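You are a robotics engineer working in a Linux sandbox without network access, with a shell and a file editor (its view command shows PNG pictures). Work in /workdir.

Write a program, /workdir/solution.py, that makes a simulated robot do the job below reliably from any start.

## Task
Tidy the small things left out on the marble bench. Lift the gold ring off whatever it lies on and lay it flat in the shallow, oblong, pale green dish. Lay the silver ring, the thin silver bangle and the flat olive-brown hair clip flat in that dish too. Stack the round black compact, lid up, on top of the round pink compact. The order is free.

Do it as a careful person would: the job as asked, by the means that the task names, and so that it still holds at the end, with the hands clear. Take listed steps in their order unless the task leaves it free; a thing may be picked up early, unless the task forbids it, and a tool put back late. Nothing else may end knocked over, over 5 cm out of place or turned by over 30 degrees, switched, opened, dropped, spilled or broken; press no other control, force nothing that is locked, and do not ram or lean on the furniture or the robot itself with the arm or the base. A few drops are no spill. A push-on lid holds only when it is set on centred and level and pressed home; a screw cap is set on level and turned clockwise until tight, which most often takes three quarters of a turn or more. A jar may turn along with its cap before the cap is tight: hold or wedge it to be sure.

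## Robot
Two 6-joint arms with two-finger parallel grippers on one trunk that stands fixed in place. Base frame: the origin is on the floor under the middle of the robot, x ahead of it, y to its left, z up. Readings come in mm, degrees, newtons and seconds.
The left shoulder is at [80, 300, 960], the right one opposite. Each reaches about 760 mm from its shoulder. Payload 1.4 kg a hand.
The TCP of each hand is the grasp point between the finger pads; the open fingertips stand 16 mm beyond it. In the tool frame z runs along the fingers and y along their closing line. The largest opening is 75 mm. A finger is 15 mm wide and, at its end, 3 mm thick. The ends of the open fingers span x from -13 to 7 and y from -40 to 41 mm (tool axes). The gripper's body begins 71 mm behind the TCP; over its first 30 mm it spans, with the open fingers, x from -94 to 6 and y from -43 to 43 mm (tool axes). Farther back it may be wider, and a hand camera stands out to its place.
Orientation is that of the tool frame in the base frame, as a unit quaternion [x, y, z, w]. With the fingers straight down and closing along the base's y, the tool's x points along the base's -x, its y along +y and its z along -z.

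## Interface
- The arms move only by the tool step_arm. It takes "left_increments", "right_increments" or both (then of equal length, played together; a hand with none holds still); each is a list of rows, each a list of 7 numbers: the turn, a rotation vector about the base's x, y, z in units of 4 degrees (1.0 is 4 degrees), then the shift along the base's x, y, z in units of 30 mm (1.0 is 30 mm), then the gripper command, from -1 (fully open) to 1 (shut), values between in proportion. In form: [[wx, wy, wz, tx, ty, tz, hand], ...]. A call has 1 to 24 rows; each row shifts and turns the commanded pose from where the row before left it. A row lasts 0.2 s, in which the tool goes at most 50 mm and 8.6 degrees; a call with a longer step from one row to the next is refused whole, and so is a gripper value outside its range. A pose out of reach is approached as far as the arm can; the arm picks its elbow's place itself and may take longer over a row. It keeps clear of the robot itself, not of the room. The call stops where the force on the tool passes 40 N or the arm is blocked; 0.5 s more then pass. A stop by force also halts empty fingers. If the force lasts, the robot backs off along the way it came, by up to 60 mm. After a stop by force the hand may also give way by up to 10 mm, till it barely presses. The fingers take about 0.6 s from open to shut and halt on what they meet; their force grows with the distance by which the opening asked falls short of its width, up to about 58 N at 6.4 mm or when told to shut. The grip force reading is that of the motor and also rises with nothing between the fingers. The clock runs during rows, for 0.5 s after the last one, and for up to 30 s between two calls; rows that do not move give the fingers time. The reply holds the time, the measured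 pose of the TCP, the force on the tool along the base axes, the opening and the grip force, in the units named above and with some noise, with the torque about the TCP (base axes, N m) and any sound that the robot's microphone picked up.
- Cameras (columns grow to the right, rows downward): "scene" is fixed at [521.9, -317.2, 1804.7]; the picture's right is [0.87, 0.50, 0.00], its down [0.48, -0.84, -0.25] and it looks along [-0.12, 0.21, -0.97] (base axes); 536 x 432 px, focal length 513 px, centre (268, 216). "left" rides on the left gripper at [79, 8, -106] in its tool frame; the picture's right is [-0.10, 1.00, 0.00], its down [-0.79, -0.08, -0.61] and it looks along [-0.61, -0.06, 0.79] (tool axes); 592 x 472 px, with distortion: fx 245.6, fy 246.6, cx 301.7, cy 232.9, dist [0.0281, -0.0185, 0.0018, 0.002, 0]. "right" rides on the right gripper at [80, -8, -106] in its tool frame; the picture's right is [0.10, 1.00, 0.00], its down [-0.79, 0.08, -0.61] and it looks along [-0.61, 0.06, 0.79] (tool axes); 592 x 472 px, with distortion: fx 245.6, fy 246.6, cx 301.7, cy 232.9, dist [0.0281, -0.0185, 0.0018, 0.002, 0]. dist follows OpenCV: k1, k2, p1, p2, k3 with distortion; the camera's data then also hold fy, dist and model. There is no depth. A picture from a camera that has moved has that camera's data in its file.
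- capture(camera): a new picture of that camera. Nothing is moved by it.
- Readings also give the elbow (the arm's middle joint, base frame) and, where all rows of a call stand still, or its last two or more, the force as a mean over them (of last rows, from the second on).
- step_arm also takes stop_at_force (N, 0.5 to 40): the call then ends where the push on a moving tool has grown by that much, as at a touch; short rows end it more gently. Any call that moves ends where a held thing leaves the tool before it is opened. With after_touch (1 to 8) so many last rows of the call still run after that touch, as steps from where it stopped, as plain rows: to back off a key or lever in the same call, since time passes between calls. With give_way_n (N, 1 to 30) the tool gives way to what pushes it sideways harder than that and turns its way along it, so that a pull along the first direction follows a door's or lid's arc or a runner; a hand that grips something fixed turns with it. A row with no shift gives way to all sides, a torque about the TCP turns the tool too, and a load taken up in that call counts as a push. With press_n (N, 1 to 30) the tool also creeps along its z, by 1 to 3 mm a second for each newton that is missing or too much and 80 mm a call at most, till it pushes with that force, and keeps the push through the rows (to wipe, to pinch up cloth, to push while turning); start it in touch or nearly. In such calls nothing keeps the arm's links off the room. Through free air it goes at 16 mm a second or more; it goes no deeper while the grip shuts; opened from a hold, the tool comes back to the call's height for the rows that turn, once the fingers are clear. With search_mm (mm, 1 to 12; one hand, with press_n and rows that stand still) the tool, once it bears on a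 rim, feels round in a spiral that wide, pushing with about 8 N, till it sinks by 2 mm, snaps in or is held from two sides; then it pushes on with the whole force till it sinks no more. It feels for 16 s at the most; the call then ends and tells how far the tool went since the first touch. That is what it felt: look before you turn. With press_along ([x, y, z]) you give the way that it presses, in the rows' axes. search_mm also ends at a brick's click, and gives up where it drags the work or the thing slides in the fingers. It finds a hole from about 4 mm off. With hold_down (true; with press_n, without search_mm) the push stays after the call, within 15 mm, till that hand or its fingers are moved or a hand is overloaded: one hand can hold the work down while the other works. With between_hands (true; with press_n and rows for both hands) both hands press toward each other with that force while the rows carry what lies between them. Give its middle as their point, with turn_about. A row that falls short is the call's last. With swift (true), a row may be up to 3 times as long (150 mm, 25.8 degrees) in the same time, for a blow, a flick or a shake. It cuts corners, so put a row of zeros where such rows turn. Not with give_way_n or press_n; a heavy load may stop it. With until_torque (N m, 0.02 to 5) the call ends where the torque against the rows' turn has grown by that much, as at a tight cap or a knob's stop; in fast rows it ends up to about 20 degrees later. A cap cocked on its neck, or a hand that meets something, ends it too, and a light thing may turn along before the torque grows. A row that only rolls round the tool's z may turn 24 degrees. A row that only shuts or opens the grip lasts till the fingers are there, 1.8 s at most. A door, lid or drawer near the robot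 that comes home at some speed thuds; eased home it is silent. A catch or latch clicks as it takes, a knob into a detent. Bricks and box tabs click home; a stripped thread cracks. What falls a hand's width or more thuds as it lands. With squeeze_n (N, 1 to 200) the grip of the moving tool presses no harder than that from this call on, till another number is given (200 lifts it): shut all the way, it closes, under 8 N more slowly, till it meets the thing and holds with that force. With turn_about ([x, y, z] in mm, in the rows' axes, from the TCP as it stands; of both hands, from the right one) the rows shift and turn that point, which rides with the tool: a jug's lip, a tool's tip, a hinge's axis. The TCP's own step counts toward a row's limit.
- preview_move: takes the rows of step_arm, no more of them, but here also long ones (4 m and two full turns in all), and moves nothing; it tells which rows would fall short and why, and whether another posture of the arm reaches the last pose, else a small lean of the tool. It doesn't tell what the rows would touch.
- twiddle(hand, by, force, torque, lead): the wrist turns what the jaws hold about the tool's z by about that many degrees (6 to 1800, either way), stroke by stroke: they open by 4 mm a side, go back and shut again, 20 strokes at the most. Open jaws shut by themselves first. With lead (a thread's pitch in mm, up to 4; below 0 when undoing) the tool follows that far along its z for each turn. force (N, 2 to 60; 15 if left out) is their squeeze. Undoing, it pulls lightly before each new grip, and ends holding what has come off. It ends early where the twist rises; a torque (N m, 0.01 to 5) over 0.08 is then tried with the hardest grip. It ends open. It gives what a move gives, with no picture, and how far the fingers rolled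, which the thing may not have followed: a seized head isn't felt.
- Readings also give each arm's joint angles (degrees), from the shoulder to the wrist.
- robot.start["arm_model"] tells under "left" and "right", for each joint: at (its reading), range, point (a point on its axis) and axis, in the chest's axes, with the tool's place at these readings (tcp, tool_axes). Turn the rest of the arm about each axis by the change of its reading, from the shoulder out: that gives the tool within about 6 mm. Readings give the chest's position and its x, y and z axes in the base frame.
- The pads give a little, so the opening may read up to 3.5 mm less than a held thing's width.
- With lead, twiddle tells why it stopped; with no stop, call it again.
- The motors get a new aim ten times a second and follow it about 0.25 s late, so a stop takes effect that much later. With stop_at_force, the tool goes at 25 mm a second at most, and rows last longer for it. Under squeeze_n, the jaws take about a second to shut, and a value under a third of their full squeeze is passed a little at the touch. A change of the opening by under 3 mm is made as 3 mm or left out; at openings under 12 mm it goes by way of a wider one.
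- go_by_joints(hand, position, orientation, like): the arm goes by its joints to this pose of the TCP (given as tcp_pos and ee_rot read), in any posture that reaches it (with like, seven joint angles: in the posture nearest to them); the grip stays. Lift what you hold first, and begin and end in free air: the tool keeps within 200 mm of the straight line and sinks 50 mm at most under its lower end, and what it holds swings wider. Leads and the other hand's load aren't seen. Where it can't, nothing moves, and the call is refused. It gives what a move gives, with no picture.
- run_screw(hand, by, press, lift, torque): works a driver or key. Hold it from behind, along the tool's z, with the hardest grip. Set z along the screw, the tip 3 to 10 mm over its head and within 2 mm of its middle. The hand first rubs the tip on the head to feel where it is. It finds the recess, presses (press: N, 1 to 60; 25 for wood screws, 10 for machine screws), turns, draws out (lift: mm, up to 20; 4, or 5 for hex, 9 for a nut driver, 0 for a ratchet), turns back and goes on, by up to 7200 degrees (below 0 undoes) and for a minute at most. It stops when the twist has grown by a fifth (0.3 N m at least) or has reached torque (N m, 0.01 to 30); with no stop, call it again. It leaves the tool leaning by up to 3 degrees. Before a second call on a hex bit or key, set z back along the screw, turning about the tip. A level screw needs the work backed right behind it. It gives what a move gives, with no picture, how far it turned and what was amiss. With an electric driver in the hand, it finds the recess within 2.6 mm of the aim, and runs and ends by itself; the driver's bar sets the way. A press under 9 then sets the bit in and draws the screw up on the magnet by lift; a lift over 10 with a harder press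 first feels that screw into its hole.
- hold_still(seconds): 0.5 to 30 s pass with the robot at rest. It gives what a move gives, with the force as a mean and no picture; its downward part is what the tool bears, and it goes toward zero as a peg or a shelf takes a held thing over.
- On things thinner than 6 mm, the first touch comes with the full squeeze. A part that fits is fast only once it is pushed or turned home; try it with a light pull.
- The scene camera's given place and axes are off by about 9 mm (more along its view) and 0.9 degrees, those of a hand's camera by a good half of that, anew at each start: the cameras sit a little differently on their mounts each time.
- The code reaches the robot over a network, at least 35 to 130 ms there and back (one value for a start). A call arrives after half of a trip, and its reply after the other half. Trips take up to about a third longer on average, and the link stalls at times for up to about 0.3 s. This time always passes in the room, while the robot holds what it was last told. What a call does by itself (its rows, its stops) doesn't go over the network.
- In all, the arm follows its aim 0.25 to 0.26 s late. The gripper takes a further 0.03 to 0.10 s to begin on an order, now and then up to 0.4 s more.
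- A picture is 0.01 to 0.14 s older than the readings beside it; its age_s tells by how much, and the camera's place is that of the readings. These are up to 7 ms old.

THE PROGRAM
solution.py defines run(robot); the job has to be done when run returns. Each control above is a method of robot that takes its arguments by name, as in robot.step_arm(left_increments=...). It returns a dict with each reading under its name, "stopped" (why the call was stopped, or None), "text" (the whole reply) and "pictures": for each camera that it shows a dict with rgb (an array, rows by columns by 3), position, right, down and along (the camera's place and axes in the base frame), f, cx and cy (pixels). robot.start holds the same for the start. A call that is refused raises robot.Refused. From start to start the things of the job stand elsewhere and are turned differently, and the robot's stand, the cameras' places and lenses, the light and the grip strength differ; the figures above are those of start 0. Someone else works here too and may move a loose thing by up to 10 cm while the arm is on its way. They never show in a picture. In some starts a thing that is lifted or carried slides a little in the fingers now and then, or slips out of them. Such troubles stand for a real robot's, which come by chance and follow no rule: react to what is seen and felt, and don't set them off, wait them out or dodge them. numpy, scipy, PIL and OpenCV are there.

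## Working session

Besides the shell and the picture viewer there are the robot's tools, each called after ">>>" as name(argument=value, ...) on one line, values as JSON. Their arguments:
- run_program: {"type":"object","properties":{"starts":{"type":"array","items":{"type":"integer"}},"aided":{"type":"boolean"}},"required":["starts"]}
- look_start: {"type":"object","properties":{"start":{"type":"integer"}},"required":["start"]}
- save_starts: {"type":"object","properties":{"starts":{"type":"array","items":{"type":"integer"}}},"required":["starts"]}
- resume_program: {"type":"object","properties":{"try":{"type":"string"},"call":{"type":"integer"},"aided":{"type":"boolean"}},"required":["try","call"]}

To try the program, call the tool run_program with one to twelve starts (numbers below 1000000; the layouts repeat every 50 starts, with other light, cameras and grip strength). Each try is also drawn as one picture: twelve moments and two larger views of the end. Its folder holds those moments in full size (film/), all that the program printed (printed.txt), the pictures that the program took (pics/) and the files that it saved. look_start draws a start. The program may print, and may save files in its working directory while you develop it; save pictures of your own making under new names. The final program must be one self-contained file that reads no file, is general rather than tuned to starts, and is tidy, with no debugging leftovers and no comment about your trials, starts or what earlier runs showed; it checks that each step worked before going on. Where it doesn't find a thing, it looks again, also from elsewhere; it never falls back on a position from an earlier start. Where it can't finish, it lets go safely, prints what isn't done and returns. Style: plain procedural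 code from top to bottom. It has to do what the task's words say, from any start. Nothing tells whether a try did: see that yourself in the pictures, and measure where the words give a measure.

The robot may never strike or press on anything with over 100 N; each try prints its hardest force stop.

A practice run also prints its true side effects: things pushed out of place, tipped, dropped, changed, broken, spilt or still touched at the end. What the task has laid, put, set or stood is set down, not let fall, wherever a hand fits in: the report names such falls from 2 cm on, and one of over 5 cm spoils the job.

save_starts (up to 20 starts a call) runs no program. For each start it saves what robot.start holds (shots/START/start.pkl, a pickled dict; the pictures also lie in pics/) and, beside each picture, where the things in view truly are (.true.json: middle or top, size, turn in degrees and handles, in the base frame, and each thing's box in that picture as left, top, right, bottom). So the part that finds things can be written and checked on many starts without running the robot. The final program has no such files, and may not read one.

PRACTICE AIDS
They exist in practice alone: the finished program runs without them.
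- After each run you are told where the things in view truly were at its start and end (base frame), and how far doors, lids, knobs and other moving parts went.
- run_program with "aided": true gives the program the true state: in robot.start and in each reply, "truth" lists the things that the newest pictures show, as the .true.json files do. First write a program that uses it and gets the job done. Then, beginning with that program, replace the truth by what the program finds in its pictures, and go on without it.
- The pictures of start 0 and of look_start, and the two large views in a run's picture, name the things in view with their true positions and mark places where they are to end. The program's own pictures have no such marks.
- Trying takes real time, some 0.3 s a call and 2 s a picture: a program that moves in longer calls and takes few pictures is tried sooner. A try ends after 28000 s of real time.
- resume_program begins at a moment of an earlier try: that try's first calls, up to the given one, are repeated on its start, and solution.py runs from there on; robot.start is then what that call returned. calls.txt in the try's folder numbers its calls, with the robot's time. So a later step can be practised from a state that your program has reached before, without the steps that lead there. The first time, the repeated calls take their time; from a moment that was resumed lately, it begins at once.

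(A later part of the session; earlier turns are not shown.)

```bash
cd /workdir; wc -l dev/core.py
```

```text
1536 dev/core.py
```

```bash
cd /workdir; sed -n 1,420p dev/core.py
```

```text
"""Tidy the marble bench: the rings, the bangle and the hair clip go into the green dish,
and the black compact goes onto the pink one.

The scene camera gives a map of the bench top. Each hand picture is matched to the marble's
veins on that map, which tells where the hand really is. All places are in the map's frame.
Lengths are in mm and angles in radians, unless a name or a comment says otherwise.
A thing's pose is the middle of its foot (x, y, z), its yaw, how steeply it rises along x and y,
and its roll, which is a quarter turn for a clip that stands on its edge.
"""
from types import SimpleNamespace

import cv2
import numpy as np
from scipy.spatial.transform import Rotation

BENCH = 850.0           # height of the bench top
CELL = 1.5              # size of a map cell
FULL_OPENING = 75.0
CARRY = 34.0            # height over the bench at which things are carried
TRAVEL = 70.0           # height at which an empty hand travels
DISH_FLOOR = 4.0        # height of the dish's floor
DISH_ROOM = (65.0, 40.0)    # half sizes of the flat part of that floor
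UP = np.array([0.0, 0.0, 1.0])
SIDES = {"left": 1, "right": -1}
JOBS = ("bangle", "clip", "silver", "gold", "black")

# half: half length and width; corner: corner radius; tall: height (at each end, for the clip);
# side: corners of its side's profile, as inset and share of the height; wall: thickness, if it is hollow;
# mix: weights of lightness, redness and yellowness that make the thing stand out, by contrast.
COMPACT = dict(half=(35, 35), corner=35, tall=(18, 18), side=((1.3, 0), (0.5, 0.9), (2.8, 1)))
BAND = ((1.2, 0), (0.6, 0.45), (1.9, 1))
THINGS = {
    "dish": dict(label="green dish", half=(75, 50), corner=10, tall=(16, 16), side=((4, 0), (0.7, 0.5), (2, 1)),
                 wall=5, mix=(0, -1, 0), contrast=0.08),
    "pink": dict(COMPACT, label="pink compact", mix=(0, 1, 0), contrast=0.2),
    "black": dict(COMPACT, label="black compact", mix=(-1, 0, 0), contrast=0.5, squeeze=22),
    "clip": dict(label="hair clip", half=(30, 6.2), corner=3, tall=(2.5, 12.5), side=((0.8, 0), (0, 0.3), (2, 1)),
                 mix=(-0.35, 0, 1), contrast=0.22, squeeze=18),
    "bangle": dict(label="bangle", half=(33, 33), corner=33, tall=(9, 9), side=((-0.6, 0), (0.3, 0.5), (1.3, 1)),
                   wall=2.2, mix=(-1, 0, 0), contrast=0.12, squeeze=14),
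    "gold": dict(label="gold ring", half=(11, 11), corner=11, tall=(6, 6), side=BAND,
                 mix=(-0.6, 0, 0.8), contrast=0.22, squeeze=18),
    "silver": dict(label="silver ring", half=(11.5, 11.5), corner=11.5, tall=(7, 7), side=BAND,
                   mix=(-1, 0, 0), contrast=0.22, squeeze=18),
}

# The clip's base, jaw, lever and hinge, each by four sections: place along it, height, half width, thickness.
CLIP_PARTS = (((-29.5, 0, 3, 1.9), (-26.5, 0, 6, 1.9), (26.5, 0, 6, 1.9), (29.5, 0, 3, 1.9)),
              ((-26.6, 0.6, 4.2, 2.6), (14.3, 5.8, 4.2, 2.6)) * 2,
              ((14.3, 5.8, 4.5, 2.6), (28.8, 11.2, 4.5, 2.6)) * 2,
              ((9.7, 0.5, 6, 8), (18.9, 0.5, 6, 8)) * 2)
CLIP_CORNERS = np.array([[(along, side * half, low + up - 4) for along, low, half, thick in part
                          for side in (-1, 1) for up in (0, thick)] for part in CLIP_PARTS])

# How far friction keeps each joint behind its aim, and the turn over which that builds up.
PLAY = np.radians([0.12, 0.6, 0.3, 0.2, 0.1, 0.1])
PLAY_ONSET = np.radians(0.12)

# Bends of the elbow, and how far it may turn in a row at each without shaking the hand (degrees).
ELBOW_PACE = ((20, 34, 46, 64), (1.0, 1.5, 3.5, 12.0))

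# Sections of a finger: distance behind its tip along the tool's z, width, thickness.
FINGER = ((0, 10, 2.5), (13, 18, 5), (27, 28, 8.5), (68, 78, 40))


# ---------------------------------------------------------------- geometry

def turn(vector):
    return Rotation.from_rotvec(vector).as_matrix()


def turn_of(matrix):
    return Rotation.from_matrix(matrix).as_rotvec()


def dot(a, b):
    return (a * b).sum(-1)


def length(vector):
    return np.linalg.norm(vector, axis=-1)


def unit(vector):
    return vector / (length(vector)[..., None] + 1e-9)


def level(angle):
    """The level unit vector with this heading."""
    return np.stack([np.cos(angle), np.sin(angle), np.zeros(np.shape(angle))], -1)


def wrapped(angle):
    return (angle + np.pi) % (2 * np.pi) - np.pi


def tool_axes(heading, lean):
    """Axes of a tool that closes along a level line and leans out along its heading."""
    side = level(heading + np.pi / 2)
    along = level(heading) * np.sin(lean) - UP * np.cos(lean)
    return np.stack([np.cross(side, along), side, along], -1)


def combinations(*values):
    return np.stack(np.meshgrid(*values, indexing="ij"), -1).reshape(-1, len(values))


def flat_poses(places, yaws):
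    return np.c_[places, np.zeros(len(places)) + yaws, np.zeros((len(places), 3))]


def is_flat(pose):
    return length(pose[4:]) < 0.1


def axes_of(poses):
    """A thing's own axes at each pose, leaving its roll aside."""
    return turn(np.cross(poses[..., 4:] * [1, 1, 0], UP)) @ turn(poses[..., 3:4] * UP)


def overhang(name, pose):
    """How far the ends of a leaning thing lie above and below its middle."""
    return THINGS[name]["half"][0] * length(pose[4:6])


def top_of(name, pose):
    return pose[2] + max(THINGS[name]["tall"]) + overhang(name, pose)


def in_frame_of(pose, points):
    """Level coordinates of points along and across a pose."""
    x, y = points[..., 0] - pose[0], points[..., 1] - pose[1]
    c, s = np.cos(pose[3]), np.sin(pose[3])
    return c * x + s * y, c * y - s * x


def outside(name, pose, points):
    """How far points lie outside a thing's outline, seen from above; negative within."""
    thing = THINGS[name]
    u, v = in_frame_of(pose, points)
    u = np.abs(u) - thing["half"][0] + thing["corner"]
    v = np.abs(v) - thing["half"][1] + thing["corner"]
    return np.hypot(np.maximum(u, 0), np.maximum(v, 0)) + np.minimum(np.maximum(u, v), 0) - thing["corner"]


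def gap_to(name, pose, points):
    """Level distance from points to a thing, which for a hollow one is to its wall."""
    gap = outside(name, pose, points)
    wall = THINGS[name].get("wall")
    return gap if wall is None else np.maximum(gap, -gap - wall)


def is_round(name):
    return THINGS[name]["corner"] == THINGS[name]["half"][0]


def outline(name, poses):
    """For each pose: points round a thing's foot, their outward normals, its own up and its height there."""
    thing = THINGS[name]
    (a, b), r = thing["half"], thing["corner"]
    if is_round(name):
        normals = level(np.linspace(0, 2 * np.pi, 20 if r < 20 else 36, endpoint=False))
        points = r * normals
    else:
        points, normals = [], []
        for quarter in range(4):
            out, on = level(quarter * np.pi / 2), level((quarter + 1) * np.pi / 2)
            far, wide = (a, b) if quarter % 2 == 0 else (b, a)
            count = max(2, round(10 * wide / a))
            for share in (2 * np.arange(count) + 1) / count - 1:
                points.append(out * far + on * share * (wide - r))
                normals.append(out)
            points.append(out * (far - r) + on * (wide - r) + unit(out + on) * r)
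            normals.append(unit(out + on))
        points, normals = np.array(points), np.array(normals)
    tall, on_edge = np.interp(points[:, 0], (-a, a), thing["tall"]), poses[:, 6:] != 0
    points = np.where(on_edge[..., None], points * np.c_[np.ones(len(tall)), tall / (2 * b) + 0.08, 0 * tall], points)
    spin = axes_of(poses).transpose(0, 2, 1)
    return poses[:, None, :3] + points @ spin, normals @ spin, spin[:, 2:], np.where(on_edge, 2 * b, tall)


def finger_section(back, opening, side):
    """Corners of a finger's section, in the tool's axes from the middle between the tips."""
    wide, thick = (np.interp(back, *np.array(FINGER).T[[0, k]]) for k in (1, 2))
    return [(x, side * (opening / 2 + y), -back) for x in (0, -wide) for y in (0, thick)]


# ---------------------------------------------------------------- the arms

def describe_arm(start, hand):
    model, chest = start["arm_model"][hand], np.array(start["chest position"])
    point, roll = np.array(model["point"]) + chest, np.array(model["axis"][6])
    wrist = point[6] + roll * dot(point[5] - point[6], roll)
    tcp, axes = np.array(model["tcp"]) + chest, np.array(model["tool_axes"]).T
    read_tcp, read_axes = read_pose(start, hand)
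    camera = view_of(start["pictures"][hand])
    arm = SimpleNamespace(
        name=hand, base=np.array([*point[0, :2], point[1, 2]]), offset=length(point[1, :2] - point[0, :2]),
        upper=length(point[3] - point[1]), fore=length(point[4] - point[3]), neck=length(wrist - point[4]),
        wrist=(wrist - tcp) @ axes, camera_place=(camera.place - read_tcp) @ read_axes,
        camera_axes=read_axes.T @ camera.axes, aim=read_tcp, lead=np.zeros(6), opening=FULL_OPENING,
        sightings=[], errors=np.zeros(len(ERROR_SIZES)), parked=False, calibrated=False)
    arm.tips = np.array([5.0, 0.0, 16.0]) - arm.camera_place
    arm.flex_limit = posture(arm, tcp, axes).angles[3] + np.radians(model["range"][4][1] - model["at"][4])
    return arm


def read_pose(readings, hand):
    return np.array(readings[hand + "_tcp_pos"]), Rotation.from_quat(readings[hand + "_ee_rot"]).as_matrix()


def posture(arm, tcp, axes):
    """The joints' angles, axes and places and the reach to spare, for poses of the tool."""
    wrist, along = tcp + axes @ arm.wrist, axes[..., 2]
    out = unit((wrist - arm.base) * [1, 1, 0])
    side = np.cross(UP, out)
    neck = unit(along - side * dot(along, side)[..., None])
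    shoulder, knuckle, across = arm.base + out * arm.offset, wrist - neck * arm.neck, np.cross(neck, side)
    spare = arm.upper + arm.fore - length(knuckle - shoulder)
    span = arm.upper + arm.fore - np.maximum(spare, 6)
    bend = np.arccos(np.clip((span ** 2 - arm.upper ** 2 - arm.fore ** 2) / (2 * arm.upper * arm.fore), -1, 1))
    rise = (np.arctan2((knuckle - shoulder)[..., 2], dot(knuckle - shoulder, out))
            + np.arctan2(arm.fore * np.sin(bend), arm.upper + arm.fore * np.cos(bend)))
    elbow = shoulder + arm.upper * (out * np.cos(rise)[..., None] + UP * np.sin(rise)[..., None])
    angles = [np.arctan2(out[..., 1], out[..., 0]), rise, bend,
              rise - bend - np.arctan2(neck[..., 2], dot(neck, out)), np.arcsin(dot(along, side)),
              np.arctan2(dot(axes[..., 1], across), -dot(axes[..., 0], across))]
    return SimpleNamespace(
        angles=np.stack(angles, -1), spare=spare, out=out,
        joints=[(UP + 0 * out, arm.base), (side, shoulder), (side, elbow), (side, knuckle),
                (across, wrist), (along, wrist)],
        levers=[dot(wrist - shoulder, out) / 400, dot(wrist - elbow, out) / 250])


def poses_at(arm, angles):
    """The tool's places and axes at rows of joint angles."""
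    swing, rise, bend, flex, yaw, roll = angles.T[..., None]
    out = level(swing[:, 0])
    side = np.cross(UP, out)
    upper, fore, neck = (out * np.cos(slope) + UP * np.sin(slope) for slope in (rise, rise - bend, rise - bend - flex))
    wrist = arm.base + arm.offset * out + arm.upper * upper + arm.fore * fore + arm.neck * neck
    along, across = neck * np.cos(yaw) + side * np.sin(yaw), np.cross(neck, side)
    closing = np.cross(across, along) * np.cos(roll) + across * np.sin(roll)
    axes = np.stack([np.cross(closing, along), closing, along], -1)
    return wrist - axes @ arm.wrist, axes


def strain(arm, tcp, axes):
    """A cost for poses near the end of the arm's reach; infinite beyond it."""
    pose = posture(arm, tcp, axes)
    usable = (pose.spare > 8) & (pose.angles[..., 3] < arm.flex_limit - 0.05) & (np.abs(pose.angles[..., 5]) < 1.9)
    return np.where(usable, np.interp(pose.spare, (8, 13, 20, 30, 50), (24, 13, 6, 2, 0)), np.inf)


# Expected sizes of what sets the true hand apart from its readings: six joint offsets, two sags,
# the camera mount's shift and turn, and the map's shift, turn and scale.
ERROR_SIZES = np.array([0.035] * 6 + [0.012] * 2 + [6.0] * 3 + [0.01] * 3 + [20.0, 20.0, 0.017, 0.013])


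def error_effects(arm, tcp, axes):
    """The shift and turn of the hand camera for a unit of each of those errors."""
    camera, pose = tcp + axes @ arm.camera_place, posture(arm, tcp, axes)
    none, from_middle = 0 * camera, camera - [500, 0, BENCH]
    effects = [(np.cross(axis, camera - point), axis) for axis, point in pose.joints]
    effects += [tuple(part * lever[..., None] for part in effects[k + 1]) for k, lever in enumerate(pose.levers)]
    effects += [(axes[..., k], none) for k in range(3)] + [(none, axes[..., k]) for k in range(3)]
    effects += [(none + [1, 0, 0], none), (none + [0, 1, 0], none),
                (np.cross(UP, from_middle), none + UP), (from_middle, none)]
    return np.stack([np.concatenate(effect, -1) for effect in effects], -1)


def spread(shift, degrees):
    return np.diag([shift ** 2] * 3 + [np.radians(degrees) ** 2] * 3)


def fit_errors(arm, tcp, axes):
    """Fit the arm's errors to its sightings, trusting those near this pose most; give the covariance."""
    normal, weighted = np.diag(ERROR_SIZES ** -2.0), np.zeros(len(ERROR_SIZES))
    for seen in arm.sightings:
        away = length(seen.tcp - tcp) / 100 + length(turn_of(seen.axes @ axes.T)) / 0.5
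        weight = seen.effects.T @ np.linalg.inv(seen.covariance + spread(0.3 + away, 0.1 + 0.2 * away))
        normal, weighted = normal + weight @ seen.effects, weighted + weight @ seen.error
    covariance = np.linalg.inv(normal)
    arm.errors = covariance @ weighted
    return covariance


def as_true(arm, tcp, axes):
    """Where the middle between the fingertips really is, and the true axes, at these readings."""
    error = error_effects(arm, tcp, axes) @ arm.errors
    true_axes = turn(error[..., 3:]) @ axes
    return tcp + axes @ arm.camera_place + error[..., :3] + true_axes @ arm.tips * (1 + arm.errors[-1]), true_axes


def as_read(arm, tips, true_axes):
    """The readings at which the fingertips really have this pose."""
    tcp, axes = tips - true_axes @ (arm.camera_place + arm.tips), true_axes
    for _ in range(3):
        got, got_axes = as_true(arm, tcp, axes)
        tcp, axes = tcp + tips - got, true_axes @ np.swapaxes(got_axes, -1, -2) @ axes
    return tcp, axes


# ---------------------------------------------------------------- pictures

def blur(image, sigma):
    return cv2.GaussianBlur(image, (0, 0), sigma, borderType=cv2.BORDER_REPLICATE)


def disc(radius):
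    return cv2.getStructuringElement(cv2.MORPH_ELLIPSE, (2 * radius + 1, 2 * radius + 1))


def view_of(picture):
    """A picture as lightness, redness and yellowness (all logarithmic), with its camera."""
    u, _, v = np.linalg.svd(np.array([picture["right"], picture["down"], picture["along"]], float).T)
    rgb = np.asarray(picture["rgb"], np.float32)
    red, green, blue = cv2.split(np.log(blur(rgb, 0.6) + 4))
    return SimpleNamespace(
        grey=rgb.mean(2), tones=np.dstack([(red + green + blue) / 3, red - green, (red + green) / 2 - blue]),
        free=np.ones(rgb.shape[:2], np.float32), place=np.array(picture["position"], float), axes=u @ v,
        focal=np.array([picture["f"], picture.get("fy", picture["f"])], float),
        centre=np.array([picture["cx"], picture["cy"]]) - 0.5,
        lens=np.array(picture.get("dist", np.zeros(5)), float), close=False)


def pixels_of(view, local):
    """Pixels of points that are given in the camera's own axes."""
    depth = np.maximum(local[..., 2], 1e-3)
    x, y = np.clip(local[..., 0] / depth, -2, 2), np.clip(local[..., 1] / depth, -2, 2)
    k1, k2, p1, p2 = view.lens[:4]
    r2 = np.minimum(x * x + y * y, 3)
    gain = 1 + r2 * (k1 + r2 * k2)
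    pixels = np.stack([x * gain + 2 * p1 * x * y + p2 * (r2 + 2 * x * x),
                       y * gain + 2 * p2 * x * y + p1 * (r2 + 2 * y * y)], -1) * view.focal + view.centre
    return np.where(local[..., 2:] > 1, pixels, -1000.0)


def project(view, points):
    return pixels_of(view, (points - view.place) @ view.axes)


def sample(image, pixels):
    """The image's values at any array of pixels; zero outside it."""
    count = pixels.size // 2
    rows = np.zeros((count // 512 + 1, 512, 2), np.float32)
    rows.reshape(-1, 2)[:count] = pixels.reshape(-1, 2)
    values = cv2.remap(image, rows, None, cv2.INTER_LINEAR)
    return values.reshape(-1, *image.shape[2:])[:count].reshape(*pixels.shape[:-1], *image.shape[2:])


def balance(view, points):
    """Make the view's tones relative to the marble, which most of these points lie on."""
    pixels = project(view, points)
    tones = sample(view.tones, pixels)[sample(view.free, pixels) > 0.99]
    tones = tones[np.hypot(tones[:, 1] - 0.03, tones[:, 2] - 0.07) < 0.22]
    if len(tones) < 30:
        tones = view.tones[view.free > 0][::23]
    view.tones = view.tones - np.median(tones[tones[:, 0] > np.percentile(tones[:, 0], 80) - 0.3], 0)


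def colours(tones):
    light, red, yellow = np.moveaxis(tones, -1, 0)
    return dict(
        marble=(np.abs(red) < 0.08) & (yellow > -0.09) & (yellow < 0.17) & (light > -0.65),
        shade=(np.abs(red) < 0.12) & (yellow > -0.09) & (yellow < 0.17) & (light > -1.05),
        dish=(red < -0.08) & (red > -0.4) & (yellow < 0.03) & (light > -1.4),
        pink=(red > 0.12) & (yellow < 0.2) & (light > -1.4),
        black=(light < -0.5) & (red > -0.2) & (red < 0.3) & (yellow < 0.1),
        clip=(yellow > 0.15) & (red > -0.2) & (red < 0.24) & (light < 0.05),
        gold=(yellow > 0.1) & (red > -0.2),
        silver=(red < 0.12) & (red > -0.33) & (yellow < 0.12) & (yellow > -0.2) & (light > -1.8))


def mask_gripper(view, arm, opening):
    hidden = np.zeros(view.grey.shape, np.uint8)
    for side in (-1, 1):
        for near, far in zip(FINGER, FINGER[1:]):
            corners = finger_section(near[0], opening, side) + finger_section(far[0], opening, side)
            pixels = pixels_of(view, (arm.tips + corners) @ arm.camera_axes)
            cv2.fillConvexPoly(hidden, cv2.convexHull(pixels.round().astype(np.int32)), 1)
    hidden[int(pixels[:, 1].min() + 0.4 * np.ptp(pixels[:, 1])):] = 1
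    view.free = 1 - cv2.dilate(hidden, disc(3 if arm.calibrated else 20)).astype(np.float32)


def measure_fingertips(arm, views, opening):
    """The vector from the camera to the middle between the open fingertips, or None.
    The brightest of several pictures is taken at each pixel, so the fingers stand out."""
    view = views[0]
    grey = np.max([blur(v.grey, 0.6) / np.percentile(v.grey[:260], 75) for v in views], 0)
    matrix = np.array([[view.focal[0], 0, view.centre[0]], [0, view.focal[1], view.centre[1]], [0, 0, 1]])
    rows, targets = [], []
    for side in (-1, 1):
        offset = np.array([0, side * (opening / 2 + 1), 0])
        left, top = (pixels_of(view, (arm.tips + offset) @ arm.camera_axes) - [50, 55]).astype(int)
        box = cv2.resize(grey[top:top + 120, left:left + 100], None, fx=4, fy=4, interpolation=cv2.INTER_CUBIC)
        dark = box < (np.percentile(box, 4) + np.median(box[:160])) / 2
        _, labels = cv2.connectedComponents(cv2.morphologyEx(dark.astype(np.uint8), cv2.MORPH_OPEN, disc(3)))
        finger = labels == 1 + np.bincount(labels[-1], minlength=2)[1:].argmax()
        ys, xs = np.nonzero(finger)
        if len(ys) < 500 or ys.min() < 20:
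            return None
        x, y = int(xs[ys < ys.min() + 6].mean()), ys.min()
        around = box[y - 16:y + 50, max(x - 24, 0):x + 24]
        edge = (np.percentile(around, 8) + np.median(around[:10])) / 2
        ys, xs = np.nonzero((cv2.dilate(finger.astype(np.uint8), disc(5)) > 0) & (box < edge))
        y = np.sort(ys)[8]
        tip = np.array([left, top]) + (np.array([xs[ys < y + 10].mean(), y]) + 0.5) / 4 - 0.5
        ray = arm.camera_axes @ unit(np.append(cv2.undistortPoints(tip[None, None], matrix, view.lens), 1))
        rows.append(np.eye(3) - np.outer(ray, ray))
        targets.append(-rows[-1] @ offset)
    rows, targets = np.vstack(rows), np.concatenate(targets)
    tips = np.linalg.lstsq(rows, targets, rcond=None)[0]
    return tips if length(rows @ tips - targets) < 1.3 and length(tips - arm.tips) < 25 else None


# ---------------------------------------------------------------- the map, and matching to it

def make_map(view):
    """The scene picture laid onto the bench top, with the bare marble and the bench's front edge."""
```

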